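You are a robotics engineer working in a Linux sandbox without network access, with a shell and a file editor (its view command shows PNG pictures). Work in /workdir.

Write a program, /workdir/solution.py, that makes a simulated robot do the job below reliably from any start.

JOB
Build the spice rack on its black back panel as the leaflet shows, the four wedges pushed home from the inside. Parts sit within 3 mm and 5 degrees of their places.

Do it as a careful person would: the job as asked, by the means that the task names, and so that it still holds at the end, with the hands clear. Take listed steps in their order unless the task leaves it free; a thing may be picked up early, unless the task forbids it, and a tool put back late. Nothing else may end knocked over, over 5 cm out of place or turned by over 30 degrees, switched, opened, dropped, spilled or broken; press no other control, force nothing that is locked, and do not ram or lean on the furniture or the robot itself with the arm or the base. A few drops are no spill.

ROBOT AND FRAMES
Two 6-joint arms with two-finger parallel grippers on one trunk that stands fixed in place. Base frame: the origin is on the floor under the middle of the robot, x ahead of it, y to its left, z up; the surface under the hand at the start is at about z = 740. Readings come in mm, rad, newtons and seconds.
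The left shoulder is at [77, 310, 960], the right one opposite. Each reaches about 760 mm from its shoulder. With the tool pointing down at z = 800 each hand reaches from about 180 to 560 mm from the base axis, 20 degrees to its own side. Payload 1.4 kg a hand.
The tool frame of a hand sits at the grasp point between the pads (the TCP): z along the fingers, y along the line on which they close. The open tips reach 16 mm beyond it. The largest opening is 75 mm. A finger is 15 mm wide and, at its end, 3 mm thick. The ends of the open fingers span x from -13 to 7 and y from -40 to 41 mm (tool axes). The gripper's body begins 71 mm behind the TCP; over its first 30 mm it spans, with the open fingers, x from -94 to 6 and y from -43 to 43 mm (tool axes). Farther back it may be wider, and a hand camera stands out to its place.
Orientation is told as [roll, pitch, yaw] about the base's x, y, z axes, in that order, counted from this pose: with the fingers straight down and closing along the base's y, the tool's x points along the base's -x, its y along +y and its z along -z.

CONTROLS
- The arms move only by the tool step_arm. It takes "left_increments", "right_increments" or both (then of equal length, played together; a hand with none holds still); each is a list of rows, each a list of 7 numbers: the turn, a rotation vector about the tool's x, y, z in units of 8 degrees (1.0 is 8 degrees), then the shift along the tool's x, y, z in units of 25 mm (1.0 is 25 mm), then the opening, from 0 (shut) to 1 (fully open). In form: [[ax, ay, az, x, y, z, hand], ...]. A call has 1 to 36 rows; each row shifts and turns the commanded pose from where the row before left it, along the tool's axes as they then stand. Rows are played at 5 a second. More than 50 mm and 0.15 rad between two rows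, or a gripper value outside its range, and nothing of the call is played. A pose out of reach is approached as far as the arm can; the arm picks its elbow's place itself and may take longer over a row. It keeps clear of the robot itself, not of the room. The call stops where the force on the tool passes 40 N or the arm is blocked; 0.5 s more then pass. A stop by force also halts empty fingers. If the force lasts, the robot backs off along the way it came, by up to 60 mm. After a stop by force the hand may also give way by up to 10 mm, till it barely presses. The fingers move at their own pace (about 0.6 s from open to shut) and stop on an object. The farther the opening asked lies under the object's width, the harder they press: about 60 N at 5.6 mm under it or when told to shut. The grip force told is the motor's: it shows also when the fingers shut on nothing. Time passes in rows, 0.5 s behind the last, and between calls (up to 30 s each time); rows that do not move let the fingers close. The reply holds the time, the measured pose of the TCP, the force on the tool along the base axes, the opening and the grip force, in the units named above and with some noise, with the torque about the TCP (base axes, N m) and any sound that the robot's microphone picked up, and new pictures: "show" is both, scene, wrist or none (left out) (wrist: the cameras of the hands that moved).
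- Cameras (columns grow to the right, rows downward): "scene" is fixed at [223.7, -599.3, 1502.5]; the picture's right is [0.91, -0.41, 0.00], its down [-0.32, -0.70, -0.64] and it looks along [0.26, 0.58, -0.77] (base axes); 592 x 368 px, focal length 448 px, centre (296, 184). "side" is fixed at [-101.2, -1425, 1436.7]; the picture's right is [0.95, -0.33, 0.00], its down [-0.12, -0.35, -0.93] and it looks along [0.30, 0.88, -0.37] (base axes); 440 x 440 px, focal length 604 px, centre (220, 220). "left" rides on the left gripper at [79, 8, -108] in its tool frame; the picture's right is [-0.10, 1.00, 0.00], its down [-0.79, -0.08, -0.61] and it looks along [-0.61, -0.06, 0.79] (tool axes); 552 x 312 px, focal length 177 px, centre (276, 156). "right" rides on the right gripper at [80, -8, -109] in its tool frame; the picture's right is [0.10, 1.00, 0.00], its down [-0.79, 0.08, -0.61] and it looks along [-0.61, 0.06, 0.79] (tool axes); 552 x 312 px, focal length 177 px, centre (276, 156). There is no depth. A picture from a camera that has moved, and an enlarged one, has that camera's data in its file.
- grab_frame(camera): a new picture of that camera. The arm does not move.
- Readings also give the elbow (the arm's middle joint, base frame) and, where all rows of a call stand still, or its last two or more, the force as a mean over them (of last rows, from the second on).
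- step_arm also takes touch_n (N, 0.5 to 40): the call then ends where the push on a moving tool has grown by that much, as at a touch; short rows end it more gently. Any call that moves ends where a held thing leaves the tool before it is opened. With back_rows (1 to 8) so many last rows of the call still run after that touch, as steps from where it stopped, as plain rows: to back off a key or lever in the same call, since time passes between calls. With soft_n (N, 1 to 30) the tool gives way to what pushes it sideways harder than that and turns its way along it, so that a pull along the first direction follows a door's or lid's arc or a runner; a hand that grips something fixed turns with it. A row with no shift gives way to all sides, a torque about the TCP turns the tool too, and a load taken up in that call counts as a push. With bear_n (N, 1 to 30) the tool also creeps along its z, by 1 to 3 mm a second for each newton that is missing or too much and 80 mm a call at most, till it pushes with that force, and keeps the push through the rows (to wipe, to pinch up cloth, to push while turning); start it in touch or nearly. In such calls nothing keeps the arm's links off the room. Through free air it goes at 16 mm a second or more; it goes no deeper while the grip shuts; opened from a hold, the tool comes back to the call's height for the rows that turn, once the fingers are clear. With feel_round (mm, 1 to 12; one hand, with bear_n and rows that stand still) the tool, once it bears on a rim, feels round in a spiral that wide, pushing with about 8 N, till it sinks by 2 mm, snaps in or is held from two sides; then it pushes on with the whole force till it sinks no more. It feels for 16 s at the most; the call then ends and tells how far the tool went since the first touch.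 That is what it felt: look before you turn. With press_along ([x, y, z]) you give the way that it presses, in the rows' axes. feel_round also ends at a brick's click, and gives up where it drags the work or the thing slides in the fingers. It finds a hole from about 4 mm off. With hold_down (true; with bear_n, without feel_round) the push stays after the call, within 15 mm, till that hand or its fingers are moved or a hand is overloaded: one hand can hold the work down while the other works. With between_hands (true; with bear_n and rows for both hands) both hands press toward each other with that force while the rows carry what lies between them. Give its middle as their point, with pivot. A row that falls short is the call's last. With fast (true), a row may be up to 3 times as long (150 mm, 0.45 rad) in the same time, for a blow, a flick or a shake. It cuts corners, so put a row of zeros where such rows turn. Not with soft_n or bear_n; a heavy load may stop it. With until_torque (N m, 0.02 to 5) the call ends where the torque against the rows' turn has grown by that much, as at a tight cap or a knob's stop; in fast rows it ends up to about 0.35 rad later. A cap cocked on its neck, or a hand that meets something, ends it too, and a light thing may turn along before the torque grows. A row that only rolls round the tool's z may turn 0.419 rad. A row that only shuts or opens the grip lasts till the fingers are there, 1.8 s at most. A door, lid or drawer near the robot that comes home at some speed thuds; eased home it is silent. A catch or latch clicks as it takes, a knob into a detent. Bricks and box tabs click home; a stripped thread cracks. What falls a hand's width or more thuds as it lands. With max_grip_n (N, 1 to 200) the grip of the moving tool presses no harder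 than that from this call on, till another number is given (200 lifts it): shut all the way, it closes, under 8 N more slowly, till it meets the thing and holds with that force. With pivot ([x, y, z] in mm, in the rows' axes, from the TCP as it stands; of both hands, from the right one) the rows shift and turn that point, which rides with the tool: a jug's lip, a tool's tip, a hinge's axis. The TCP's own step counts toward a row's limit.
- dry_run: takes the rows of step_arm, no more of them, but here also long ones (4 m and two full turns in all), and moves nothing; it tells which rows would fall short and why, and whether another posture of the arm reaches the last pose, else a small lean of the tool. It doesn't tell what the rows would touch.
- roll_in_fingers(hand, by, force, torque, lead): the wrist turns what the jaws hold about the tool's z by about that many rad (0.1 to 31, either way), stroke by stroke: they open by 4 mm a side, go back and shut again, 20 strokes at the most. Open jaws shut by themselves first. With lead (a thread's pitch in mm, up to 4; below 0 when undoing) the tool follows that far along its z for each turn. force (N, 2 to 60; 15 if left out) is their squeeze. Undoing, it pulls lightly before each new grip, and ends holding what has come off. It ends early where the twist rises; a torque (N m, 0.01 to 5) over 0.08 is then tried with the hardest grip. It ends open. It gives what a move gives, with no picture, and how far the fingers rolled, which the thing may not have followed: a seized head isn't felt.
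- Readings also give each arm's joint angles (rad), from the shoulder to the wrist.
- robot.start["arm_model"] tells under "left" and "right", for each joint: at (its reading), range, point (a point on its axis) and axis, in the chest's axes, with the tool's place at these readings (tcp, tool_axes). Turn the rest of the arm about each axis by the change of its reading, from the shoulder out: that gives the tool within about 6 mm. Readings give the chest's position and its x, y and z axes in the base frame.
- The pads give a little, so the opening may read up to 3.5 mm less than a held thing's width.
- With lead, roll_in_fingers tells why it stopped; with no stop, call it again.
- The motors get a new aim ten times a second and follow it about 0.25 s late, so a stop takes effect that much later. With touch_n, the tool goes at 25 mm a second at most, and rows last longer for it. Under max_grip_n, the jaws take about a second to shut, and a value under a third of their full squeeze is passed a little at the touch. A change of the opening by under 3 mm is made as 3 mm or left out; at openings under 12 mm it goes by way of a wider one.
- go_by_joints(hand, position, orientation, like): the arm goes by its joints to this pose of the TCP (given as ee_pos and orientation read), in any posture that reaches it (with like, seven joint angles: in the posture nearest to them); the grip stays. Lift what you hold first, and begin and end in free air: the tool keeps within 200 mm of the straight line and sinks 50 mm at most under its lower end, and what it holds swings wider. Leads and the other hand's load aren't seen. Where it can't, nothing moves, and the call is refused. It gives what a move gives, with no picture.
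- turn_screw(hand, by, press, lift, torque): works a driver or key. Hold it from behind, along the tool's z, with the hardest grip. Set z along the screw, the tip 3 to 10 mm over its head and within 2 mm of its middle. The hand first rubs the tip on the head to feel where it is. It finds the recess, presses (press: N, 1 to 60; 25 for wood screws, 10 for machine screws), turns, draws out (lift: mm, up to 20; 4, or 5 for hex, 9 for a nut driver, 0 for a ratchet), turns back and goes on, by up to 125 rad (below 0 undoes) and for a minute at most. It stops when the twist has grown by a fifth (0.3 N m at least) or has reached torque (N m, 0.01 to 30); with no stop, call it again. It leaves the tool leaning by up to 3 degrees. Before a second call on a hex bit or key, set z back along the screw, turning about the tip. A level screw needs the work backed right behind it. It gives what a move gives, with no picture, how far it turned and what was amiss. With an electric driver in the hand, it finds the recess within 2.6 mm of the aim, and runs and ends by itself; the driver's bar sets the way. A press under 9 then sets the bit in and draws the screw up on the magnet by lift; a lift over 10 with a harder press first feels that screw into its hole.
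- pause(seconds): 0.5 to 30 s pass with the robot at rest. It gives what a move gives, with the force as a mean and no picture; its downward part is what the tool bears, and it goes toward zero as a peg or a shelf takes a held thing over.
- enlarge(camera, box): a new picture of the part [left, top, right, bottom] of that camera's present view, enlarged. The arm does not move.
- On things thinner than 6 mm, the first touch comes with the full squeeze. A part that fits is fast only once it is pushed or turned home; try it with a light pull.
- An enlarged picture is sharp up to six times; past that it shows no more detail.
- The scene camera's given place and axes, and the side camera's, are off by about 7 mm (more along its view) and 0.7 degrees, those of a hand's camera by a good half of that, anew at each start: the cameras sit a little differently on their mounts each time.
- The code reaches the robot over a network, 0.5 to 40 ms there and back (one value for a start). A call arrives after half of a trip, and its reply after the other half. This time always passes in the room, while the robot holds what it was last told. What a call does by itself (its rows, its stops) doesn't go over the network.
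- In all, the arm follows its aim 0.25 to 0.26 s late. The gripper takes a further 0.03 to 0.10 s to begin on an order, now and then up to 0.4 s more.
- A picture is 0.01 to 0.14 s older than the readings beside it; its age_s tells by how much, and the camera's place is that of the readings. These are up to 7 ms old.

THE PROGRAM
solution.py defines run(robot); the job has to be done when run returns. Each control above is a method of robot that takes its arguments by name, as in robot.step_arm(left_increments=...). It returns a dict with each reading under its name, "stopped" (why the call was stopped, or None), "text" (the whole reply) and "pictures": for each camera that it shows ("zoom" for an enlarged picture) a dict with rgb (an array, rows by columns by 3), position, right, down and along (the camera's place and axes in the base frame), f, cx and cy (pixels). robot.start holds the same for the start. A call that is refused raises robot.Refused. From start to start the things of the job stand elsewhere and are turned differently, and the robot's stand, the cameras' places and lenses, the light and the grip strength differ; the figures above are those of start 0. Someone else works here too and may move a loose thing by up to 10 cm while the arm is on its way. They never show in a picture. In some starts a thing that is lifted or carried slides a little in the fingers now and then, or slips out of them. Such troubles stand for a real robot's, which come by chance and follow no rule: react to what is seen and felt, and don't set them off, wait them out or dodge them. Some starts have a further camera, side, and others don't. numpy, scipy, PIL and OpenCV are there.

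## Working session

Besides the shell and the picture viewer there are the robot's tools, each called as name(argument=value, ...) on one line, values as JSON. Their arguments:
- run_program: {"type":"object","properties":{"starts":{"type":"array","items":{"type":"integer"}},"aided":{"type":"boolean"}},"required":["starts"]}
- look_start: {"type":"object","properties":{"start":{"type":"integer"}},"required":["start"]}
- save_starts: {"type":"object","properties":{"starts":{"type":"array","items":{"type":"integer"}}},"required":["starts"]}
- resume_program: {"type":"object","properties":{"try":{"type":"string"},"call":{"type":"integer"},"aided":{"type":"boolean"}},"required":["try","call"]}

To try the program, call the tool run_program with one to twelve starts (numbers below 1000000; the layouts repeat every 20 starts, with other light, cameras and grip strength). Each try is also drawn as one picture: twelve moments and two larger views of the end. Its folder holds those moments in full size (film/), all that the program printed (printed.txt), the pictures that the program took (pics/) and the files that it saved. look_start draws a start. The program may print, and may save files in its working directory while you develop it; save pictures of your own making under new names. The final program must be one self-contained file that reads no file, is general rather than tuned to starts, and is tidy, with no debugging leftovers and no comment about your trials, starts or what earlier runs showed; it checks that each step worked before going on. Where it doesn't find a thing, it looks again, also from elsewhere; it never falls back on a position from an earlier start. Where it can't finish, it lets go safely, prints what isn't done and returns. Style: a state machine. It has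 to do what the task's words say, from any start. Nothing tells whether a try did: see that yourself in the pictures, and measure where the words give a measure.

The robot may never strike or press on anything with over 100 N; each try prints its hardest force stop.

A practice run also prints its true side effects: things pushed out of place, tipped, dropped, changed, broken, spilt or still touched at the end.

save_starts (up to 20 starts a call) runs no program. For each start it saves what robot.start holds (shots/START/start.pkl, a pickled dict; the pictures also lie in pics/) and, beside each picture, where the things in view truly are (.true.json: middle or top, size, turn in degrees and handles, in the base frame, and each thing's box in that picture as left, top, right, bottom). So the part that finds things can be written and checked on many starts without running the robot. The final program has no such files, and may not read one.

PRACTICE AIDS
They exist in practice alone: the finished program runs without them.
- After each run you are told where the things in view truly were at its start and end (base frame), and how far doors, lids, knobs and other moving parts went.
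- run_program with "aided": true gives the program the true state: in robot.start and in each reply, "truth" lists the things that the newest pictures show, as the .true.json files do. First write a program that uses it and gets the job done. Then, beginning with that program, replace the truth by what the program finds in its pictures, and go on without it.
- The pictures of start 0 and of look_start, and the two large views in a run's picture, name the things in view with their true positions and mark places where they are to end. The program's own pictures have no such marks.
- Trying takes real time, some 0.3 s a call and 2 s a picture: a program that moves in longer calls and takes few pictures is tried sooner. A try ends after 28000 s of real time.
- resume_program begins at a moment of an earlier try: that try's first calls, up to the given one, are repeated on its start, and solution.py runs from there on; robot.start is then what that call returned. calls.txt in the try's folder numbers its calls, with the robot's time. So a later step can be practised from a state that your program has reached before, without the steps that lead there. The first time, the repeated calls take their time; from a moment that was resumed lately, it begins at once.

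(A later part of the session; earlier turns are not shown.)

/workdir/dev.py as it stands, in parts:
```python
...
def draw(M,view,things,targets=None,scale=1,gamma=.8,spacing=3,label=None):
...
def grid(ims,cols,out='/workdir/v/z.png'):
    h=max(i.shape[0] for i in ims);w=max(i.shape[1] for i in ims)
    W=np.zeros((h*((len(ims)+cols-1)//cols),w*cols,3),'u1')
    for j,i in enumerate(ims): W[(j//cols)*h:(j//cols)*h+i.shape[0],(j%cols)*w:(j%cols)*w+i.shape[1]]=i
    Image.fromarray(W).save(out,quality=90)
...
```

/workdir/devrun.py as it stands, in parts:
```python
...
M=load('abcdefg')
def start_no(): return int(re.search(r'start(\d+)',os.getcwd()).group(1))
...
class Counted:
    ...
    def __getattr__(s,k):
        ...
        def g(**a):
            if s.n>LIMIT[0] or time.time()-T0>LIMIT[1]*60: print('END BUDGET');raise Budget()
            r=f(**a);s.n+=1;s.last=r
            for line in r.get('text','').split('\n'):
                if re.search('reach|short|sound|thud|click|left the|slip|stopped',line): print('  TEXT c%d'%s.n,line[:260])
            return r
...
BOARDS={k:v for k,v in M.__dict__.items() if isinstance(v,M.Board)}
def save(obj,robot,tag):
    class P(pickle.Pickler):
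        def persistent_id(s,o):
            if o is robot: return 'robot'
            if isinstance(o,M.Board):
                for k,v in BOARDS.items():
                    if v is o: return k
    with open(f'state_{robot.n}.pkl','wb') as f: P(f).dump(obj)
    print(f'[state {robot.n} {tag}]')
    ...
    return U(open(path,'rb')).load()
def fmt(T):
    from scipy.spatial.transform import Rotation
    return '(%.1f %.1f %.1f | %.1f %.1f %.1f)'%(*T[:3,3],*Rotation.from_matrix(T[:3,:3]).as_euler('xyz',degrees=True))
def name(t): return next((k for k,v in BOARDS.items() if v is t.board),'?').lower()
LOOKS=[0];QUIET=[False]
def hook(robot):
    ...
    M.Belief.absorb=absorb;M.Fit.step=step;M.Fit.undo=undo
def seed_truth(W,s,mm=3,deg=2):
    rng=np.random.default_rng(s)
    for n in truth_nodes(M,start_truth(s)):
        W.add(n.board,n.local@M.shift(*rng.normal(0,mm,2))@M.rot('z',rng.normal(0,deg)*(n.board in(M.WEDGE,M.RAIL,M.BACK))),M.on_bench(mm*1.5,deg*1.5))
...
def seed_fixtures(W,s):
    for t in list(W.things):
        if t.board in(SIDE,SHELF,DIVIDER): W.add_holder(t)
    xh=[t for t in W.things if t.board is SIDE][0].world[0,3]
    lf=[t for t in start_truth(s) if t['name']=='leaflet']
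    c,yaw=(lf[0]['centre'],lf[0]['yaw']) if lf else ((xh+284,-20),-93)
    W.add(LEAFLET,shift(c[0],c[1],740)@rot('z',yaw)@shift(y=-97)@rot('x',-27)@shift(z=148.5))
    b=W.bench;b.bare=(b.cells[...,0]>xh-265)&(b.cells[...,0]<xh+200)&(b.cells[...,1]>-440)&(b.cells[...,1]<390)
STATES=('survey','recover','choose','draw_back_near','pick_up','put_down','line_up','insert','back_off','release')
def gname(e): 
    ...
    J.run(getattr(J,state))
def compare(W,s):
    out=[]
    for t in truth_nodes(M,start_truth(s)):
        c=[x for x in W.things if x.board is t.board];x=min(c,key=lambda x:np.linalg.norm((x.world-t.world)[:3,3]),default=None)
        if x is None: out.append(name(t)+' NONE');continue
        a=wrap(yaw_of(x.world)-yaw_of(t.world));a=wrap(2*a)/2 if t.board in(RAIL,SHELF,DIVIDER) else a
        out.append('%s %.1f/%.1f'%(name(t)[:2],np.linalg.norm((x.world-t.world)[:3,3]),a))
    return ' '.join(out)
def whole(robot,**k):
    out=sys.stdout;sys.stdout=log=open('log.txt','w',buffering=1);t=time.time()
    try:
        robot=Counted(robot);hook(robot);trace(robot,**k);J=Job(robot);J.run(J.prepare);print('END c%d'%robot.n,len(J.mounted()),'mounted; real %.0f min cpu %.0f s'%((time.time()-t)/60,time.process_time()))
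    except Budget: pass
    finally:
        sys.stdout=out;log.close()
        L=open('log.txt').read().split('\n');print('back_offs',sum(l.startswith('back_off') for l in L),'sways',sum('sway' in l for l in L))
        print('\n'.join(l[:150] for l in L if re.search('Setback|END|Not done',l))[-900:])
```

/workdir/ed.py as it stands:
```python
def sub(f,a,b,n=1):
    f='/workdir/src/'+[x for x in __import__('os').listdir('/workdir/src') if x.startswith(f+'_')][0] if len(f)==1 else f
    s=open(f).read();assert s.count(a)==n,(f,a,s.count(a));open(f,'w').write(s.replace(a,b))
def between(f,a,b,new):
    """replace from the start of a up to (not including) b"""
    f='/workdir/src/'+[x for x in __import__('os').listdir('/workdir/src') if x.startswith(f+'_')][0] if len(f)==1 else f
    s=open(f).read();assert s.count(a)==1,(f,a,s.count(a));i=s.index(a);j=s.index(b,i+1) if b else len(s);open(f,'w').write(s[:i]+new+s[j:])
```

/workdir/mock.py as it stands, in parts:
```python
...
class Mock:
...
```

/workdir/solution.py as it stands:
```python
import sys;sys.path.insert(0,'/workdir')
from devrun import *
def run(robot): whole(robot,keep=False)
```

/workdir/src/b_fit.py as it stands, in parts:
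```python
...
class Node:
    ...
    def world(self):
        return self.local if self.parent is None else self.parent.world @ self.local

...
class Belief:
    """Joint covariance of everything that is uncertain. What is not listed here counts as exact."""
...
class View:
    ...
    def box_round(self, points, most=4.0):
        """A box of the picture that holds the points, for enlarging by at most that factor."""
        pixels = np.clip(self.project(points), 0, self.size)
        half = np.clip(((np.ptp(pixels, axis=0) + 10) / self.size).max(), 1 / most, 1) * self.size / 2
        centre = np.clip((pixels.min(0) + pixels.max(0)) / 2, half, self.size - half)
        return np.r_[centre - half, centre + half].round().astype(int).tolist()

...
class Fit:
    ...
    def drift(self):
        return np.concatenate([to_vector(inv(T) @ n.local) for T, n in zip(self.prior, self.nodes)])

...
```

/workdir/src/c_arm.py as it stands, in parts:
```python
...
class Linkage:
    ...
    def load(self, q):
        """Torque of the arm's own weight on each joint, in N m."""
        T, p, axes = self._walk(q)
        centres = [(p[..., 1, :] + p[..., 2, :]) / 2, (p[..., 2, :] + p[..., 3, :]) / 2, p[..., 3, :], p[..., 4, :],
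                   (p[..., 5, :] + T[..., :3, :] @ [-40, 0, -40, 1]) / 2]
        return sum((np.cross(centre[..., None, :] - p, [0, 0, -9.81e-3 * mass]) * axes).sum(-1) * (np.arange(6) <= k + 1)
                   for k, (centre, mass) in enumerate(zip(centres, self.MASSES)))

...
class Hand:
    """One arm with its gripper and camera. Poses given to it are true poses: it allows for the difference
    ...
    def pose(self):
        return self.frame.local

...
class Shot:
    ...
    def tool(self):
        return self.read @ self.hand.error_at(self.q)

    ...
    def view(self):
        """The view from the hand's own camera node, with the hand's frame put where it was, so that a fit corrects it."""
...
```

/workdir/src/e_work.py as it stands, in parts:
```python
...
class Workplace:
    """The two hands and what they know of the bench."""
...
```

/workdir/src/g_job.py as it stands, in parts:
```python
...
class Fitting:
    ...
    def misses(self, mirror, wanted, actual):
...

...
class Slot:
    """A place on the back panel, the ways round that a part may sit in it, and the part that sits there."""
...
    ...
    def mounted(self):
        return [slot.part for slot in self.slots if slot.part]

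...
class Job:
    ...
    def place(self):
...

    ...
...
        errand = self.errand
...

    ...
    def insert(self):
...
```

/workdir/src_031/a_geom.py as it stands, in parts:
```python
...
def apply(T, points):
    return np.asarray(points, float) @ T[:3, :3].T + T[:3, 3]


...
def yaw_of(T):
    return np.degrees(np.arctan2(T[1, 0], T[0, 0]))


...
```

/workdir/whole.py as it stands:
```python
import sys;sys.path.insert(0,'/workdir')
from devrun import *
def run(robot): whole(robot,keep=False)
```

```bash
        self.entry, self.way, self.sway, self.ends = shift(*entry), np.array(way), sway, np.array(ends, float)
        self.mirrors, self.stages, self.bed = [np.array(m) for m in mirrors], stages, bed

    def pose(self, mirror, stroke):
        """The part's pose relative to its place."""
        R = (rot("x", stroke.tilt[0]) @ rot("y", stroke.tilt[1]) @ rot("z", stroke.tilt[2]))[:3, :3] * np.outer(mirror, mirror)
        lead = self.ends[0] * mirror
        return pose(lead + stroke.offset * mirror, R) @ shift(*-lead)

    def misses(self, mirror, wanted, actual):
        """For each end of the leading edge, the way from where it is to where it should be."""
        return apply(wanted, self.ends * mirror) - apply(actual, self.ends * mirror)

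    def stage_at(self, mirror, actual):
        """The number of the first stage that a part at this pose has not passed."""
        misses = self.misses(mirror, np.eye(4), actual)
        astray = np.abs(misses[:, self.way == 0]).max(1) > 4
        passed = [(np.isinf(s.depths) | (misses @ self.way < s.depths) & ~astray).all() for s in self.stages]
        return (passed + [False]).index(False)

    def play(self, scale=1.0):
        """Covariance of a part that is in its place, but perhaps not quite home."""
        return spread(0.2 + 2 * np.abs(self.way), [0.3, 0.8, 0.2]) * scale ** 2


DOWNWARD, OUTWARD = (0, 0, -1), (1, 0, 0)


def halving_joint(half_span, entry):
    return Fitting((0, 0, entry), DOWNWARD, (2, 0, 0), [(half_span, 0, -30), (-half_span, 0, -30)], [(1, 1, 1)], [
        straight_in(Stroke((0, 0, 63)), DOWNWARD, (0.6, 0.6, 1.3), [Stroke((0, 0, 53))], (56.5, 56.5)),
        straight_in(Stroke((0, 0, 33)), DOWNWARD, (0.6, 1.0, 1.3), [Stroke((0, 0, 24))], (27.5, 27.5)),
        home((0, 0, -4), 2)])


FITTINGS = {
    SIDE: Fitting((0, 0, 38), DOWNWARD, (0, 1.5, 0), [(-60, 6, -49), (69, 6, -49)], [(1, 1, 1), (1, -1, 1)], [
        straight_in(Stroke((0, -1.6, 14), (-11, 0, 0)), DOWNWARD, (0.5, 0.6, 1.2), [
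            Stroke((0, -1.6, 9.6), (-11, 0, 0)),
            Stroke((0, 0, 9), (-11, 0, 0), (0, 1.8, 0)),
            Stroke((0, 0, 5.5), (-5, 0, 0), (0, 1.2, 0))], (8.3, 8.3)),
        home((0, 0, -4), 2)]),
    SHELF: halving_joint(SIDE_X, 104),
    DIVIDER: halving_joint(45, 84),
    RAIL: Fitting((0, 0, 50), DOWNWARD, (2.2, 0, 0), [(106, 0, -4.5), (-106, 0, -4.5)], [(1, 1, 1), (-1, 1, 1)], [
        straight_in(Stroke((1.8, 0, 29), (0, 9, 0)), DOWNWARD, [(0.7, 1.0, 1.2), (2, 2, 4)], [
            Stroke((1.8, 0, 23.7), (0, 9, 0)),
            Stroke((0, 0, 23), (0, 9, 0), (-1.8, 0, 0)),
            Stroke((0, 0, 21.5), (0, 4.5, 0), (-0.8, 0, 0))], (24.5, np.inf)),
        Stage(Stroke((0, 0, 21.5), (0, 4.5, 0)), Stroke((0, 0, 21.5), (0, 2.3, 0)), [(2, 2, 2), (0.6, 1.3, 1.5)],
              swaying(Stroke((0, 0, 22.5), (0, 0.2, 0)), (2.2, 0, 0)) + [Stroke((0, 0, 22.5), (0, -0.9, 0))], (25.5, 24.3)),
        home((0, 0, -4), 2)]),
    WEDGE: Fitting((-42, 0, 26), OUTWARD, (0, 1.5, 0), [(23, 4.5, -11)], [(1, 1, 1), (1, -1, 1)], [
        straight_in(Stroke((-34, -2, 1.4), (0, 3, -12)), OUTWARD, (2, 0.8, 0.55), [
            Stroke((-28, -2, 1.4), (0, 3, -12)),
            Stroke((-27.5, 0, 1.4), (0, 3, -12), (0.4, 1.3, 0)),
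            Stroke((-24, 0, 1), (0, 2, -4), (0.8, 0.8, 0)),
            Stroke((-17, 0, 0.6), (0, 1, 0), (1, 0, 0))], [24.5]),
        home((2.5, 0, 0), 1)], bed=Stroke((-40, -2, 0), (0, 5, -12))),
}


class Slot:
    """A place on the back panel, the ways round that a part may sit in it, and the part that sits there."""

    def __init__(self, board, place, turns=(0,)):
        self.board, self.places = board, [place @ rot("z", turn) for turn in turns]
        self.part, self.place, self.pressings = None, None, 0

    def is_home(self):
        if self.part is None:
            return False
        misses = FITTINGS[self.board].misses(1, self.place, self.part.local)
        return np.linalg.norm(misses, axis=1).max() < 1.8


def leaflet_order():
    return ([Slot(SIDE, shift(x, 0, 43.5) @ rot("z", 90)) for x in (-SIDE_X, SIDE_X)]
            + [Slot(SHELF, shift(0, y, 36), (0, 180)) for y in SHELF_Y]
            + [Slot(DIVIDER, shift(0, np.mean(SHELF_Y), 36), (90, -90))]
            + [Slot(RAIL, shift(0, y, 70.5), (0, 180)) for y in RAIL_Y]
            + [Slot(WEDGE, rot("z", turn) @ shift(SIDE_X + 1, way * y, 86)) for turn, way in ((0, 1), (180, -1)) for y in RAIL_Y])


class Errand:
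    """One move of one part with one grasp: into a slot, given the place in it, or else to a pose on the bench."""

    def __init__(self, cost, hands, costs, part, target, slot=None):
        self.choice = np.unravel_index(costs.argmin(), costs.shape)
        self.cost, self.hand, self.grasp = cost, hands[self.choice[0]], GRASPS[part.board][self.choice[1]]
        self.part, self.target, self.slot = part, target, slot
        self.fitting, self.mirror, self.trim = FITTINGS.get(part.board), None, np.eye(4)
        self.stage, self.jams = None, 0


# ---------------------------------------------------------------- choosing what to do

class Planner:
    """Knows which part sits where, and chooses the next errand."""

    RACK_X = 415.0

    def __init__(self, work):
        self.work, self.hands, self.slots = work, work.hands, leaflet_order()
        self.stopovers = collections.Counter()
        self.distrust = {board: np.zeros((2, len(choices))) for board, choices in GRASPS.items()}

    @property
    def back(self):
        return self.work.back

    def mounted(self):
        return [slot.part for slot in self.slots if slot.part]

    def loose(self, *boards):
        return [t for t in self.work.standing(*self.mounted()) if t.board in boards]

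    def open_slots(self):
        """The slots that the leaflet's present step has still to fill."""
        empty = [slot for slot in self.slots if not slot.part]
        return [slot for slot in empty if slot.board is empty[0].board]

    def forget(self, part):
        self.work.remove(part)
        for slot in self.slots:
            slot.part = None if slot.part is part else slot.part

    def building_site(self):
        """Where the back panel should lie so that both hands reach every joint."""
        T = self.back.world
        square = 90 * np.sign(yaw_of(T))
        fixed = self.work.obstacles(self.back, *self.loose(RAIL, WEDGE))
        if -45 < T[0, 3] - self.RACK_X < 22 and abs(yaw_of(T) - square) < 10 and fixed.room_for(BACK, T) > 6:
            return T
        sites = [shift(self.RACK_X, y, T[2, 3]) @ rot("z", square) for y in range(-120, 121, 4)]
        return max(sites, key=lambda S: min(fixed.room_for(BACK, S), 40) - 0.05 * abs(S[1, 3]))

    def way_to(self, site):
        """Poses for the back panel on its way to the site, turning early or late as the holders allow."""
        T, fixed = self.back.world, self.work.obstacles(self.back, *self.loose(RAIL, WEDGE))
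        steps, turn = np.linspace(0, 1, 13), wrap(yaw_of(site) - yaw_of(T))
        ways = [[shift(*(T[:3, 3] + s * (site - T)[:3, 3])) @ rot("z", yaw_of(T) + turn * s ** power) for s in steps]
                for power in (1, 0.5, 2)]
        return max(ways, key=lambda way: sum(min(fixed.room_for(BACK, S), 10) for S in way))

    def rack_before(self, board, site):
        """The rack as it will stand at the site when the turn of this kind of part has come."""
        earlier = itertools.takewhile(lambda slot: slot.board is not board, self.slots)
        return [Node(site, None, BACK)] + [Node(site @ s.places[0], None, s.board) for s in earlier]

    def placing_costs(self, slots, site, obstacles):
        """For each way of filling one of the slots: the slot, the place, and the costs for each hand and grasp."""
        board = slots[0].board
        fine_work = np.array([grasp.cost + grasp.blindness for grasp in GRASPS[board]])
        return [(slot, place, access(self.hands, board, site @ place, obstacles, fine_work, site @ place @ FITTINGS[board].entry))
                for slot in slots for place in slot.places]

    def taking_costs(self, part, obstacles):
        return access(self.hands, part.board, part.world, obstacles, self.distrust[part.board])

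    def spots_for(self, part, keep_free=()):
        """Where a part can be put down: on the bench, or on the back panel while no shelf is on it."""
        spots = self.work.bench.spots(part.board, self.work.standing(part) + list(keep_free))
        if part.board is SIDE:
            obstacles = self.work.obstacles(part)
            poses = [self.back.world @ shift(x, 0, 55) @ rot("z", yaw) for x in (-20, 0, 20) for yaw in range(0, 360, 15)]
            spots += [(T, 0.5) for T in poses if obstacles.room_for(SIDE, T) > 25]
        return spots

    def stopover_errand(self, part, taking, site, later, keep_free=()):
        """The move of a part to a spot from which it can be mounted among the later obstacles, or None."""
        slots = [slot for slot in self.slots if slot.board is part.board and not slot.part]
        rack = Obstacles(self.rack_before(part.board, site) + self.mounted())
        placing = np.min([costs for _, _, costs in self.placing_costs(slots, site, rack)], axis=0)
        cost, costs, T = stopover(self.hands, part.board, self.spots_for(part, keep_free), taking, placing,
                                  self.work.obstacles(part), later)
        return None if T is None else Errand(cost + 2 + 4 * self.stopovers[part], self.hands, costs, part, T)

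    def clearing_errand(self, site):
        """The move of a rail or wedge that is in the back panel's way, or that the rack would put out of reach."""
        way = self.way_to(site)
        for part in self.loose(RAIL, WEDGE):
            neighbours = [t for t in self.work.standing(part, self.back) if t.board in FIXTURES + (part.board,)]
            later = Obstacles(neighbours + self.rack_before(part.board, site), self.work.clutter)
            in_the_way = min(Obstacles([part]).room_for(BACK, T) for T in way) < 10 and site is not self.back.world
            if self.stopovers[part] < 2 and (in_the_way or self.taking_costs(part, later).min() > 7):
                errand = self.stopover_errand(part, self.taking_costs(part, self.work.obstacles(part)), site, later,
                                              [Node(T, None, BACK) for T in way])
                if errand:
                    return errand
        return None

    def drawing_errand(self, site):
        obstacles, costs = self.work.obstacles(self.back), self.distrust[BACK]
        for T in self.way_to(site)[::6]:
            costs = access(self.hands, BACK, T, obstacles, costs, T)
        return Errand(costs.min(), self.hands, costs, self.back, site) if np.isfinite(costs.min()) else None

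    def building_errand(self):
        """The easiest move that brings the leaflet's present step forward."""
        slots, site = self.open_slots(), self.back.world
        ways = self.placing_costs(slots, site, self.work.obstacles())
        taking = {part: self.taking_costs(part, self.work.obstacles(part)) for part in self.loose(slots[0].board)}
        errands = [Errand((taking[part] + placing).min(), self.hands, taking[part] + placing, part, place, slot)
                   for part in taking for slot, place, placing in ways]
        for part in sorted(taking, key=lambda p: taking[p].min()):
            if taking[part].min() + min(costs.min() for _, _, costs in ways) + 4 < min(e.cost for e in errands):
                errands += filter(None, [self.stopover_errand(part, taking[part], site, self.work.obstacles(part))])
        best = min(errands, key=lambda e: e.cost, default=None)
        if best is None or not np.isfinite(best.cost):
            raise Setback(f"no {NAMES[slots[0].board]} is in sight and in reach")
        return best

    def pressing_errand(self):
        """The grasp on a mounted part that is not quite home, or None."""
        for slot in self.slots:
            if slot.part and not slot.is_home() and slot.pressings < 2:
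                slot.pressings += 1
                costs = self.placing_costs([slot], self.back.world, self.work.obstacles(slot.part))
                costs = next(c for _, place, c in costs if place is slot.place)
                if np.isfinite(costs.min()):
                    return Errand(costs.min(), self.hands, costs, slot.part, slot.place, slot)
        return None

    def riddance_errand(self, errand):
        """The move that gets the part of a failed errand out of the hand, or None."""
        taking = np.full_like(self.distrust[errand.part.board], np.inf)
        taking[errand.choice] = 0
        return self.stopover_errand(errand.part, taking, self.back.world, self.work.obstacles())


# ---------------------------------------------------------------- the job

class Job:
    """The state machine. Each state does one step and returns the next state."""

    MOST_STEPS, MOST_SETBACKS, MOST_JAMS, MOST_DRAWINGS = 320, 12, 6, 3

    def __init__(self, robot):
        self.work = Workplace(robot)
        self.plan, self.hands, self.belief = Planner(self.work), self.work.hands, self.work.belief
        self.troubles = (Setback, robot.Refused, np.linalg.LinAlgError)
        self.errand, self.surveys, self.drawings, self.inspections = None, 0, 0, 0

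    def run(self):
        state, setbacks = self.prepare, 0
        for _ in range(self.MOST_STEPS):
            try:
                state = state()
            except self.troubles as trouble:
                print("Setback:", trouble)
                self.note(trouble)
                setbacks += 1
                state = self.recover if setbacks <= self.MOST_SETBACKS else None
            if state is None:
                break
        self.finish()

    @property
    def back(self):
        return self.work.back

    def note(self, trouble):
        """Makes the plan shun the grasp that was in use, and forget a part that has gone."""
        if self.errand:
            self.plan.distrust[self.errand.part.board][self.errand.choice] += 3
        if isinstance(trouble, Lost) and trouble.part is not self.back:
            self.plan.forget(trouble.part)

    # -- finding things and choosing

    def prepare(self):
        """Finds how each camera sits on its hand, against another background if the fingers do not stand out."""
        for hand in self.hands:
            for heading in (-30, 30, 0):
                if self.work.find_mount(hand):
                    break
                self.work.travel(hand, shift(330, hand.side * 250, 960) @ rot("z", heading) @ DOWN)
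        return self.survey

    def survey(self):
        self.surveys, self.errand = self.surveys + 1, None
        missing = Survey.go_round(self.work, self.surveys - 1).run()
        if BACK in missing or missing and self.surveys == 1:
            raise Setback(f"a {NAMES[missing[0]]} cannot be found")
        return self.choose

    def choose(self):
        plan = self.plan
        self.errand = plan.pressing_errand()
        if self.errand:
            return self.take_hold_again
        if not plan.open_slots():
            return self.inspect
        if self.drawings < self.MOST_DRAWINGS:
            site = plan.building_site()
            self.errand = plan.clearing_errand(site)
            if self.errand:
                return self.pick_up
            self.errand = None if site is self.back.world else plan.drawing_errand(site)
            if self.errand:
                return self.draw_back_near
            self.drawings = self.MOST_DRAWINGS
        self.errand = plan.building_errand()
        return self.pick_up

    # -- moving parts about

    def draw_back_near(self):
        """Pinches the back panel between a slot and its edge and slides it to the building site."""
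        back, site, hand, grasp = self.back, self.errand.target, self.errand.hand, self.errand.grasp
        self.drawings += 1
        self.work.close_on(hand, back, grasp)
        asked = back.world
        for _ in range(7):
            distance, angle = gap(back.world, site)
            if distance < 8 and angle < 3:
                break
            T = self.plan.way_to(site)[int(np.ceil(12 * min(1, 45 / distance, 9 / (angle + 0.01))))]
            lead = to_vector(inv(back.world) @ asked)
            asked = T @ from_vector(np.r_[lead[:3].clip(-20, 20), lead[3:].clip(-0.1, 0.1)])
            hand.glide(asked @ grasp.tool, speed=50)
            back.local = levelled(hand.pose @ inv(grasp.tool), site[2, 3])
            self.belief.put(back, on_bench(5, 3))
            if back not in self.work.look([hand], [back]):
                break
        hand.glide(hand.pose)
        self.work.open_and_leave(hand)
        self.belief.widen(back, on_bench(2, 1.5))
        if back not in self.work.look([hand], [back], slips={back: on_bench(10, 6)}):
            raise Lost(back)
        return self.choose

    def pick_up(self):
        errand = self.errand
        self.work.take(errand.hand, errand.part, errand.grasp)
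        self.work.carry(errand.hand, LIFT @ errand.part.world, speed=50)
        return self.line_up if errand.slot else self.put_down

    def put_down(self):
        self.plan.stopovers[self.errand.part] += 1
        self.work.put_down(self.errand.hand, self.errand.target)
        return self.choose

    # -- working a part into its place

    def place(self):
        return self.back.world @ self.errand.target @ self.errand.trim

    def rack(self):
        return [self.back] + self.plan.mounted()

    def pose_for(self, stroke):
        return self.place() @ self.errand.fitting.pose(self.errand.mirror, stroke)

    def misses(self, stroke):
        errand = self.errand
        return errand.fitting.misses(errand.mirror, errand.fitting.pose(errand.mirror, stroke), inv(self.place()) @ errand.part.world)

    def look_at_joint(self, play):
        """Looks at the held part and the rack, and returns the stage that the part has got to."""
        errand = self.errand
        self.belief.widen(self.back, on_bench(1.5 * play, 0.6 * play))
        seen = self.work.look_at_held(errand.hand, self.rack(), errand.fitting.ends, play)
        if errand.part not in seen:
            raise Setback(f"a {NAMES[errand.part.board]} cannot be made out in the fingers")
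        if len(seen) == 1:
            raise Lost(self.back)
        return errand.fitting.stage_at(errand.mirror, inv(self.place()) @ errand.part.world)

    def easiest_mirror(self):
        """The way of tilting the part that leaves the arm most room; after a jam, the other way if there is room."""
        errand, obstacles = self.errand, self.work.obstacles()
        hand, fitting = errand.hand, errand.fitting

        def ease(mirror):
            tool = self.place() @ fitting.pose(mirror, fitting.stages[0].pushes[0]) @ inv(errand.part.local)
            room = min(hand.postures([tool])[1][0], 0.3) + min(obstacles.clearance(tool, hand.width), 3) / 10
            return room - 0.2 * (mirror is errand.mirror and errand.jams % 2 == 0)
        return max(fitting.mirrors, key=ease)

    def line_up(self):
        """Brings the part before its place, and the other hand to where it can watch."""
        errand = self.errand
        hand, fitting, entry = errand.hand, errand.fitting, self.place() @ errand.fitting.entry
        errand.mirror, errand.stage = self.easiest_mirror(), None
        self.work.bring(hand, entry)
        if not fitting.bed:
            poses = [self.pose_for(fitting.stages[0].aim), entry, self.place()]
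            tools = np.array(poses) @ inv(errand.part.local)
            self.work.eyes = self.work.watch(hand, [*tools, tools[-1] @ HOVER], apply(poses[0], fitting.ends), entry[:3, 1])
        self.look_at_joint(1.5)
        errand.stage = 0
        return self.feel_bed if fitting.bed else self.insert

    def feel_bed(self):
        """Sets the part's leading edge on the bed that it is to slide over, and notes the height that it shows there."""
        errand = self.errand
        self.work.touch_down(errand.hand, self.pose_for(errand.fitting.bed))
        self.look_at_joint(0.5)
        errand.trim = errand.trim @ shift(z=-self.misses(errand.fitting.bed)[0, 2])
        return self.insert

    def home_in(self, stage):
        """Runs the held part up to a pose, again and again, until it is felt and seen to end in line.
        The joints stick in small moves, but a run from the same way ends in the same place."""
        hand = self.errand.hand
        for attempt in range(10):
            self.work.carry(hand, *[self.pose_for(stage.run_up)] * 2, self.pose_for(stage.aim), speed=30)
            slack = np.array(stage.slack) * (1 + attempt / 8)
            if (np.abs(self.misses(stage.aim)) < slack).all():
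                self.look_at_joint(0.2)
                if (np.abs(self.misses(stage.aim)) < 1.2 * slack).all():
                    break
            if hand.force[2] > 7:
                break
            hand.allow_for_lag(0.7 if attempt < 3 else 0.4)

    def push(self, strokes):
        """Plays the strokes, and returns the stage that the part has got to."""
        errand, axes = self.errand, self.place()[:3, :3]
        for stroke in strokes:
            T = self.pose_for(stroke)
            push = (axes @ (stroke.force * errand.mirror), apply(T, errand.fitting.ends.mean(0) * errand.mirror))
            self.work.carry(errand.hand, T, T, speed=35, pushes=[push] * 2)
        return self.look_at_joint(0.7)

    def insert(self):
        """Takes the part through one stage of its way in."""
        errand, fitting = self.errand, self.errand.fitting
        stage = fitting.stages[errand.stage]
        if stage.aim:
            self.home_in(stage)
        reached = self.push(stage.pushes)
        if reached <= errand.stage:
            last = stage.pushes[-1]
            reached = self.push(swaying(last._replace(force=np.multiply(last.force, 1.5)), fitting.sway))
        jammed, errand.stage = reached <= errand.stage, reached
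        if reached == len(fitting.stages):
            return self.release
        return self.back_off if jammed else self.insert

    def draw_back_to(self, distance):
        """Draws the part straight back until it is felt and seen to be that far from home."""
        errand, way = self.errand, self.errand.fitting.way
        for _ in range(6):
            left = distance - (self.misses(Stroke((0, 0, 0))) @ way).min()
            if left < 3:
                return
            now = inv(self.place()) @ errand.part.world
            self.work.carry(errand.hand, *[self.place() @ shift(*-min(left, 25) * way) @ now] * 2, speed=40)
            self.look_at_joint(0.7)
            errand.hand.allow_for_lag(0.5)
        raise Setback(f"a {NAMES[errand.part.board]} does not come back out")

    def back_off(self):
        """After a jam: tries the stage again, the first one from afar. A part that is nearly home is let go."""
        errand, fitting = self.errand, self.errand.fitting
        errand.jams += 1
        if not fitting.stages[errand.stage].aim:
            return self.release if errand.jams >= 3 else self.insert
        if errand.jams >= self.MOST_JAMS:
            raise Setback(f"a {NAMES[errand.part.board]} does not go in")
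        if errand.stage > 0:
            return self.insert
        self.draw_back_to(-fitting.entry[:3, 3] @ fitting.way)
        return self.line_up

    def check_seats(self, slots, points):
        """Looks how the slots' parts sit. Those that are home count as exactly there."""
        for slot in slots:
            self.belief.put(slot.part, FITTINGS[slot.board].play())
        slips = {slot.part: FITTINGS[slot.board].play(3) for slot in slots}
        seen = self.work.look(self.work.eyes, self.rack(), self.work.close_ups(self.back, points), slips)
        for slot in slots:
            if slot.is_home():
                slot.part.local = slot.place
                self.belief.put(slot.part, SEATED)
        return seen

    def release(self):
        """Lets the part go and looks whether it sits in its place."""
        errand = self.errand
        hand, part, slot, way = errand.hand, errand.part, errand.slot, errand.fitting.way
        short = shift(*-way * max(0, (self.misses(Stroke((0, 0, 0))) @ way).mean()))
        self.work.carry(hand, self.place() @ short)
        slot.part, slot.place = part, errand.target
        self.work.let_go(hand, slot.place @ short, self.back, SEATED)
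        self.belief.widen(self.back, on_bench(3, 1.5))
        if part not in self.check_seats([slot], apply(slot.place, errand.fitting.ends)):
            raise Lost(part)
        return self.choose

    def take_hold_again(self):
        """Grips a mounted part that is not quite home."""
        errand = self.errand
        self.work.take(errand.hand, errand.part, errand.grasp)
        errand.slot.part, errand.mirror = None, errand.fitting.mirrors[0]
        errand.stage = min(self.look_at_joint(1.0), len(errand.fitting.stages) - 1)
        return self.insert if errand.stage else self.back_off

    # -- checking, recovering and ending

    def inspect(self):
        """Looks at the whole rack, with each hand from its own end."""
        work, slots = self.work, self.plan.slots
        self.inspections += 1
        for hand in self.hands:
            work.make_way_for(hand)
            end = SIDE_X * np.sign(hand.side * self.back.world[1, 0])
            points = np.array([(end, y, 80) for y in RAIL_Y])
            work.eyes = work.watch(work.other(hand), [work.other(hand).pose], apply(self.back.world, points), self.back.world[:3, 1])
            self.belief.widen(self.back, on_bench(2, 1))
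            self.check_seats(slots, points)
        return None if all(slot.is_home() for slot in slots) or self.inspections >= 3 else self.choose

    def recover(self):
        """Frees the hands, and then has the bench looked over."""
        for hand in self.hands:
            if hand.held and hand.is_holding():
                return self.set_aside
            if hand.held:
                part, hand.held = hand.held, None
                self.plan.forget(part)
            if hand.grasp:
                self.work.open_and_leave(hand)
        return self.survey

    def set_aside(self):
        """Takes the held part out of the rack and puts it down where it can be taken afresh."""
        errand, fitting = self.errand, self.errand.fitting
        if errand.stage is not None:
            errand.stage = None
            self.draw_back_to(-fitting.entry[:3, 3] @ fitting.way)
        self.work.make_way_for(errand.hand)
        self.errand = self.plan.riddance_errand(errand)
        if self.errand is None:
            self.errand, errand.jams = errand, 0
            return self.line_up if errand.slot else self.put_down
        self.put_down()
        return self.survey

    def finish(self):
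        """Lets go of what is still held, on whatever is below it, clears the hands away and tells what is not done."""
        for hand in self.hands:
            with contextlib.suppress(*self.troubles):
                if hand.held:
                    hand.lower_until_touch()
            with contextlib.suppress(*self.troubles):
                hand.held = None
                if hand.grasp:
                    self.work.open_and_leave(hand)
        for hand in self.hands * 2:
            with contextlib.suppress(*self.troubles):
                self.work.park(hand)
        undone = collections.Counter(NAMES[slot.board] for slot in self.plan.slots if not slot.is_home())
        print("Not done: " + ", ".join(f"{n} x {name}" for name, n in undone.items()) if undone else "The spice rack is built.")
E
cp /tmp/newjob.py src/g_job.py
python - <<'E'
from ed import *
sub('c','''    def grip(self, opening):''','''    def lower_until_touch(self):
        down = self.read[:3, :3].T @ [0, 0, -8 / 25]
        rows = [[0, 0, 0, *down.tolist(), self.opening / self.FULL_OPENING]] * int(min(36, (self.pose[2, 3] - BENCH_Z) / 8))
        self._read(self.robot.step_arm(**{self.name + "_increments": rows}, touch_n=6, show="none"))
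        self.aim = self.read

    def grip(self, opening):''')
sub('d','''        self.slew, self.cost = slew, cost + ((tilt - 5) / 22) ** 2
''','''        self.slew, self.cost = slew, cost + ((tilt - 5) / 22) ** 2
        self.blindness = 0.0
''')
sub('d','''HOVER, LIFT = shift(z=-55), shift(z=35)
''','''HOVER, LIFT = shift(z=-55), shift(z=35)

# A wedge can be steered into its hole only while the hand's camera is on the side of its tip.
for grasp in GRASPS[WEDGE]:
    grasp.blindness = 0.0 if grasp.tool[0, 0] > 0.5 else np.inf
''')
E
```

```text
(no output)
```

```bash
cd /workdir; cat mock.py
```

```text
"""Kinematic stand-in for catching Python errors; pictures are blank."""
from devrun import *
from lib0 import R2ori
class Mock:
    class Refused(Exception): pass
    def __init__(s,n):
        s.start=pickle.load(open(f'/workdir/shots/{n%20}/start.pkl','rb'));s.r=dict(s.start);s.L={};s.C={};s.mt={};s.t=0;s.widths=lambda h:0
        for h in('left','right'):
            s.L[h]=M.Linkage(s.start['arm_model'][h],M.shift(0,0,960));s.C[h]=s.L[h].tool.copy();s.mt[h]=M.inv(s.C[h])@camT(s.start['pictures'][h])
    def step_arm(s,show=None,left_increments=None,right_increments=None,**k):
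        for h,rows in(('left',left_increments),('right',right_increments)):
            if not rows: continue
            assert len(rows)<=36
            for r in rows:
                r=np.array(r);assert 0<=r[6]<=1 and np.linalg.norm(r[3:6])<=2 and np.linalg.norm(r[:3])*np.radians(8)<=.15,r
                s.C[h]=s.C[h]@M.from_vector(np.r_[r[3:6]*25,np.radians(r[:3]*8)])
            q,ok=s.L[h].solve(s.C[h][None])
            if not ok[0] or s.L[h].margin(q[0])<-.1: print('MOCK out of reach',h,fmt(s.C[h]),q)
            s.t+=.2*len(rows)+.5
            s.r.update({h+'_ee_pos':list(s.C[h][:3,3]),h+'_orientation':list(R2ori(s.C[h][:3,:3])),h+'_joint angles':list(np.insert(q[0],2,0)),h+'_width':max(r[6]*75,s.widths(h)),'text':'','stopped':None,'time_s':s.t})
        return dict(s.r)
    def pause(s,seconds): return dict(s.r)
    def grab_frame(s,camera):
        p=dict(s.start['pictures'][camera])
        if camera in s.C:
            T=s.C[camera]@s.mt[camera];p.update(position=T[:3,3],right=T[:3,0],down=T[:3,1],along=T[:3,2])
        return {'pictures':{camera:p}}
    def enlarge(s,camera,box): return {'pictures':{'zoom':s.grab_frame(camera)['pictures'][camera]}}
if __name__=='__main__':
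    import runpy
    n=int(sys.argv[1]);os.makedirs(f'/tmp/m/start{n}',exist_ok=True);os.chdir(f'/tmp/m/start{n}')
    m=Mock(n);m.widths=lambda h:11
    def look(W,hand,targets,close_ups=(),**k):
        v=hand.shoot().views()[0];[v.box_round(c()) for c in close_ups];return list(targets)
    M.Workplace.look=look;M.Workplace.find_mount=lambda W,h:True
    sys.modules['devrun']=sys.modules['devrun'];runpy.run_path('/workdir/solution.py')['run'](m)
```

```bash
cd /workdir; python - <<'E'
from ed import *
between('/workdir/mock.py',"if __name__=='__main__':",None,'''if __name__=='__main__':
    import io
    def study(W,shots,targets,close_ups=(),slips=None):
        for s in shots: v=s.view();[v.box_round(c()) for c in close_ups]
        return {t:.9 for t in targets}
    M.Workplace.study=study;M.Workplace.find_mount=lambda W,h:True
    M.Workplace.touch_down=lambda W,h,T:W.carry(h,T)
    def survey(J):
        W=J.work;J.surveys+=1
        if J.surveys==1: seed_truth(W,n,0,0);seed_fixtures(W,n);W.back=W.all(BACK)[0]
        return J.choose
    Job.survey=survey;wa=M.Workplace.watch;out=[]
    def watch(W,*a):
        r=wa(W,*a);out.append('' if len(r)==2 else 'NOWATCH');return r
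    M.Workplace.watch=watch;ch=Job.choose
    def choose(J):
        r=ch(J);e=J.errand
        if e: out.append('%s%s%s%.0f'%(e.hand.name[0].upper(),name(e.part)[:2],'' if e.slot else '>(%d,%d,%d)'%(*e.target[:2,3],yaw_of(e.target)),e.cost)+('t%.0f'%-np.degrees(np.arcsin(e.grasp.tool[2,0])))+('s%d'%e.grasp.slew if e.grasp.slew else ''))
        return r
    Job.choose=choose
    for n in map(int,sys.argv[1:]):
        m=Mock(n);J=Job(m);J.MOST_SETBACKS=1;t=time.time();out.clear()
        m.widths=lambda h:(lambda g:g.width if g else 0)(J.hands[h=='right'].grasp)
        J.run();print(n,'%.0fs'%(time.time()-t),' '.join(filter(None,out)),flush=True)
''')
between('/workdir/devrun.py',"LOOKS=[0]","def seed_truth",'''LOOKS=[0];QUIET=[False];NOTE=['']
def hook(robot):
    ab=M.Belief.absorb;st=M.Fit.step;un=M.Fit.undo;stu=M.Workplace.study;enl=M.Hand.enlarged;PICS=[];FITS=[];LAST=[None]
    def step(s,views,*a,**k):
        s.views=views
        if s not in FITS: FITS.append(s)
        return st(s,views,*a,**k)
    def absorb(s,fit): LAST[0]=(fit,fit.drift().reshape(-1,6));ab(s,fit)
    def enlarged(h,box): p=enl(h,box);PICS.append(p);return p
    def study(W,shots,targets,close_ups=(),slips=None):
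        if QUIET[0] is True: FITS.clear();return stu(W,shots,targets,close_ups,slips)
        import io
        PICS.clear();FITS.clear();LAST[0]=None;buf=io.BytesIO();pickler(buf,robot).dump((W,shots,targets,slips,[c() for c in close_ups]))
        seen=stu(W,shots,targets,close_ups,slips);LOOKS[0]+=1
        fit,d=LAST[0] or (FITS[-1],np.zeros((len(FITS[-1].nodes),6)))
        main=[t for t in (slips or targets[:1]) if t.board is not BACK or len(targets)==1][:1] or targets[:1];f=seen.get(main[0],0)
        big=' '.join('%s %.1f/%.1f'%(name(n) if n.board else 'f',np.linalg.norm(x[:3]),np.degrees(np.linalg.norm(x[3:]))) for n,x in zip(fit.nodes,d) if np.linalg.norm(x[:3])>2.5 or np.linalg.norm(x[3:])>.025)
        rival=' rival%+.0f'%(FITS[1].score-FITS[0].score) if len(FITS)>1 and len(FITS[1].targets)==len(FITS[0].targets) and FITS[1].score-FITS[0].score>8 else ''
        drop=' '.join('-'+name(t) for t in targets if t not in fit.targets or LAST[0] is None)
        NOTE[0]=' L%d(%.2f%s%s%s)'%(LOOKS[0],f,rival,' '+big if big else '',' '+drop if drop else '')
        if not QUIET[0]: print(NOTE[0],end='')
        os.makedirs('L',exist_ok=True)
        if f<.7 or rival or big: pickle.dump((buf.getvalue(),list(PICS)),open(f'L/{LOOKS[0]}.pkl','wb'))
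        ims=[draw(M,v,fit.things,fit.targets) for v in fit.views];grid(ims,2 if len(ims)>1 else 1,f'L/{LOOKS[0]}.jpg')
        return seen
    M.Belief.absorb=absorb;M.Fit.step=step;M.Workplace.study=study;M.Hand.enlarged=enlarged
''')
between('/workdir/devrun.py',"def save(obj","def fmt(T)",'''def pickler(f,robot):
    class P(pickle.Pickler):
        def persistent_id(s,o):
            if o is robot: return 'robot'
            if isinstance(o,M.Board): return next(k for k,v in BOARDS.items() if v is o)
    return P(f)
def restore(f,robot=None):
    class U(pickle.Unpickler):
        def persistent_load(s,k): return robot if k=='robot' else BOARDS[k]
    return U(f).load()
''')
between('/workdir/devrun.py',"STATES=(","def compare(",'''STATES=('survey','recover','choose','draw_back_near','pick_up','put_down','line_up','feel_bed','insert','back_off','release','take_hold_again','inspect','set_aside','finish')
def gname(e): 
    g=e.grasp;T=g.tool;return '%s %s u%.0f turn%.0f tilt%.0f'%(e.hand.name,name(e.part),(T@[1,0,16,1])[0],yaw_of(T@DOWN),-np.degrees(np.arcsin(T[2,0])))+(' slew%d'%g.slew if g.slew else '')
def trace(robot):
    def wrap_(n):
        f=getattr(Job,n)
        def g(self):
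            t=time.time();c=robot.n
            if n!='choose': print(('\\n ' if n not in('line_up','put_down','feel_bed') else ' ')+n+('%d'%self.errand.stage if n=='insert' else '')+f' c{c}',end='')
            QUIET[0]=n=='survey'
            try: r=f(self)
            finally:
                QUIET[0]=False
                if n=='survey': print(' %.0fs'%(time.time()-t),compare(self.work,start_no()) if self.surveys==1 else ' '.join('%s(%.0f %.0f %.0f|%.0f)'%(name(p),*p.world[:3,3],yaw_of(p.world)) for p in self.work.all(*KIT) if p.parent is None),end='')
            e=self.errand
            if n=='choose': print(f'\\nchoose {time.time()-t:.0f}s',*((gname(e),'cost %.1f'%e.cost,'from (%.0f %.0f|%.0f)'%(*e.part.world[:2,3],yaw_of(e.part.world)),'SLOT' if e.slot else 'to','(%.0f %.0f|%.0f)'%(*e.target[:2,3],yaw_of(e.target))) if e else ()),end='')
            if n=='line_up': print(' eyes',len(self.work.eyes),'mirror',e.mirror.min(),end='')
            if n=='feel_bed': print(' trim %.1f'%e.trim[2,3],end='')
            return r
        g.__name__=n;setattr(Job,n,g)
    for n in STATES: wrap_(n)
    pu=Job.push;ho=Job.home_in;car=Workplace.carry;la=Job.look_at_joint;td=Workplace.touch_down;ih=Slot.is_home;cs=Job.check_seats;CUR=[None];N=[0]
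    def where(J):
        e=J.errand;m=e.mirror;p=apply(inv(J.place())@e.part.world,e.fitting.ends*m)-e.fitting.ends*m
        return '['+'|'.join('%.1f %.1f %.1f'%tuple(x*m) for x in p)+']'
    def push(J,strokes):
        print(' push',end='');CUR[0]=J
        try: r=pu(J,strokes)
        finally: CUR[0]=None
        print(where(J)+' Fz%.0f ->%d'%(J.errand.hand.force[2],r),end='');return r
    def home_in(J,stage):
        N[0]=0;QUIET[0]=2
        try: ho(J,stage)
        finally: QUIET[0]=False
        print(' home*%d'%N[0]+NOTE[0]+where(J)+' Fz%.0f'%J.errand.hand.force[2],end='')
    def carry(W,h,*a,**k):
        car(W,h,*a,**k);N[0]+=1
        if CUR[0]=='td': print(' td(%.1f %.0fN)'%(h.pose[2,3]-(a[-1]@inv(h.held.local))[2,3],h.force[2]),end='')
        elif CUR[0]: print(where(CUR[0]),end='')
    def touch_down(W,*a):
        CUR[0]='td'
        try: td(W,*a)
        finally: CUR[0]=None
    def check_seats(J,slots,points):
        look=Workplace.look;offs=[]
        def lk(W,*a,**k):
            r=look(W,*a,**k);offs.extend('%.1f'%np.linalg.norm(FITTINGS[s.board].misses(1,s.place,s.part.local),axis=1).max()+('' if s.part in r else '?') for s in slots);return r
        Workplace.look=lk
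        try: return cs(J,slots,points)
        finally: Workplace.look=look;print(' off',*offs,end='')
    Job.push=push;Job.home_in=home_in;Workplace.carry=carry;Workplace.touch_down=touch_down;Job.check_seats=check_seats
''')
between('/workdir/devrun.py',"def whole(",None,'''def whole(robot,tweak=None):
    out=sys.stdout;sys.stdout=log=open('log.txt','w',buffering=1);t=time.time()
    try:
        robot=Counted(robot);hook(robot);trace(robot);J=Job(robot)
        if tweak: tweak(J)
        J.run();print('END c%d'%robot.n,len(J.plan.mounted()),'mounted; real %.0f min cpu %.0f s'%((time.time()-t)/60,time.process_time()))
    except Budget: pass
    finally:
        sys.stdout=out;log.close()
        L=open('log.txt').read();print('back_offs',L.count('back_off'),'again',L.count('take_hold_again'),'|',' | '.join(x[:90] for x in re.findall('(?:Setback|END|Not done).*',L))[-700:])
''')
sub('/workdir/devrun.py',"print('  TEXT c%d'%s.n,line[:260])","print(' TEXT c%d'%s.n,line[:200].replace('out of reach, approached as far as the arm can',''))")
open('/workdir/whole.py','w').write("import sys;sys.path.insert(0,'/workdir')\nfrom devrun import *\ndef run(robot): whole(robot)\n")
E
cp whole.py solution.py; (timeout 560 python mock.py 0 1 2 3 4 5 6 7 8 9 > /tmp/m1.txt 2>&1 & timeout 560 python mock.py 10 11 12 13 14 15 16 17 18 19 > /tmp/m2.txt 2>&1; wait); cat /tmp/m1.txt /tmp/m2.txt | cut -c1-400 | head -70
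```

```text
Setback: a side panel does not go in
Setback: a side panel does not go in
Not done: 2 x side panel, 2 x shelf, 1 x divider, 2 x rail, 4 x wedge
0 25s Lra>(396,340,180)4t8 Rra>(388,-396,180)5t8 Rba>(415,-28,-89)2t10 Lsi1t8 Lsi1t0
Setback: a side panel does not go in
Setback: a side panel does not go in
Not done: 2 x side panel, 2 x shelf, 1 x divider, 2 x rail, 4 x wedge
1 26s Lra>(408,308,0)4t8 Rra>(272,120,-90)5t8 Rba>(415,-80,-89)2t10 Lsi1t8 Rsi1t8
Setback: a side panel does not go in
Setback: a side panel does not go in
Not done: 2 x side panel, 2 x shelf, 1 x divider, 2 x rail, 4 x wedge
2 35s Lra>(544,348,0)5t8 Rra>(272,-40,89)5t8 Rba>(415,-28,89)3t20 Lsi>(304,224,75)5t8 Lsi1t8 Lsi1t0
Setback: a side panel does not go in
Setback: a side panel does not go in
Not done: 2 x side panel, 2 x shelf, 1 x divider, 2 x rail, 4 x wedge
3 17s Rba>(415,-28,-89)2t10 Lsi1t8 Lsi1t0
Setback: a side panel does not go in
Setback: a side panel does not go in
Not done: 2 x side panel, 2 x shelf, 1 x divider, 2 x rail, 4 x wedge
4 30s Rra>(528,-360,180)4t8 Rra>(276,236,89)7t16 Rwe>(304,-388,180)4t8 Rba>(415,-28,-89)2t10 Lsi1t8 Lsi1t0
Setback: a side panel does not go in
Setback: a side panel does not go in
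Not done: 2 x side panel, 2 x shelf, 1 x divider, 2 x rail, 4 x wedge
5 36s Lra>(440,340,180)4t8 Rra>(392,-392,180)4t8 Rba>(415,-28,89)2t10 Lsi>(272,-40,-90)4t8 Rsi1t8 Rsi1t0
Setback: a side panel does not go in
Setback: a side panel does not go in
Not done: 2 x side panel, 2 x shelf, 1 x divider, 2 x rail, 4 x wedge
6 28s Rra>(248,116,-90)4t8 Rba>(415,-28,-89)2t10 Lsi1t8 Lsi1t0
Setback: a side panel does not go in
Setback: a side panel does not go in
Not done: 2 x side panel, 2 x shelf, 1 x divider, 2 x rail, 4 x wedge
7 34s Rra>(336,-296,-59)5t16 Rba>(415,-28,-89)2t10 Lsi1t8 Lsi1t0
Setback: a side panel does not go in
Setback: a side panel does not go in
Not done: 2 x side panel, 2 x shelf, 1 x divider, 2 x rail, 4 x wedge
8 31s Rra>(340,240,-120)6t32 Rra>(336,-296,119)5t16 Rba>(415,-28,-89)2t10 Lsi1t8 Lsi1t0
Setback: a side panel does not go in
Setback: a side panel does not go in
Not done: 2 x side panel, 2 x shelf, 1 x divider, 2 x rail, 4 x wedge
9 26s Rra>(384,-400,180)5t8 Lra>(272,-200,-90)5t16 Rba>(415,-28,-89)2t10 Lsi1t8 Lsi1t0
Setback: a side panel does not go in
Setback: a side panel does not go in
Not done: 2 x side panel, 2 x shelf, 1 x divider, 2 x rail, 4 x wedge
10 18s Lsi1t8 Lsi1t0
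Setback: a side panel does not go in
Setback: a side panel does not go in
Not done: 2 x side panel, 2 x shelf, 1 x divider, 2 x rail, 4 x wedge
11 25s Lra>(440,344,180)5t8 Rra>(276,184,-90)5t8 Rba>(415,-80,-89)2t10 Lsi1t8 Lsi1t16
Setback: a side panel does not go in
Setback: a side panel does not go in
Not done: 2 x side panel, 2 x shelf, 1 x divider, 2 x rail, 4 x wedge
12 30s Lra>(340,240,59)5t8 Rra>(304,-280,105)5t8 Rba>(415,-28,-89)2t10 Lsi1t8 Lsi1t0
Setback: a side panel does not go in
Setback: a side panel does not go in
Not done: 2 x side panel, 2 x shelf, 1 x divider, 2 x rail, 4 x wedge
13 38s Lra>(340,240,59)5t8 Rra>(440,-392,0)5t16 Rwe>(304,-324,180)4t8 Rba>(415,-28,-89)2t10 Lsi1t8 Lsi1t0
Setback: a side panel does not go in
Setback: a side panel does not go in
Not done: 2 x side panel, 2 x shelf, 1 x divider, 2 x rail, 4 x wedge
14 28s Lra>(248,68,89)4t8 Rba>(415,-28,-89)2t10 Lsi1t8 Lsi1t0
Setback: a side panel does not go in
Setback: a side panel does not go in
Not done: 2 x side panel, 2 x shelf, 1 x divider, 2 x rail, 4 x wedge
15 23s Lra>(460,340,0)5t16 Rba>(415,-28,-89)2t10 Lsi1t8 Lsi1t0
Setback: a side panel does not go in
Setback: a side panel does not go in
Not done: 2 x side panel, 2 x shelf, 1 x divider, 2 x rail, 4 x wedge
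16 27s Lra>(496,340,0)4t8 Lra>(272,-200,-90)6t16 Rba>(415,-28,-89)2t10 Lsi1t8 Lsi1t0
Setback: a side panel does not go in
Setback: a side panel does not go in
```

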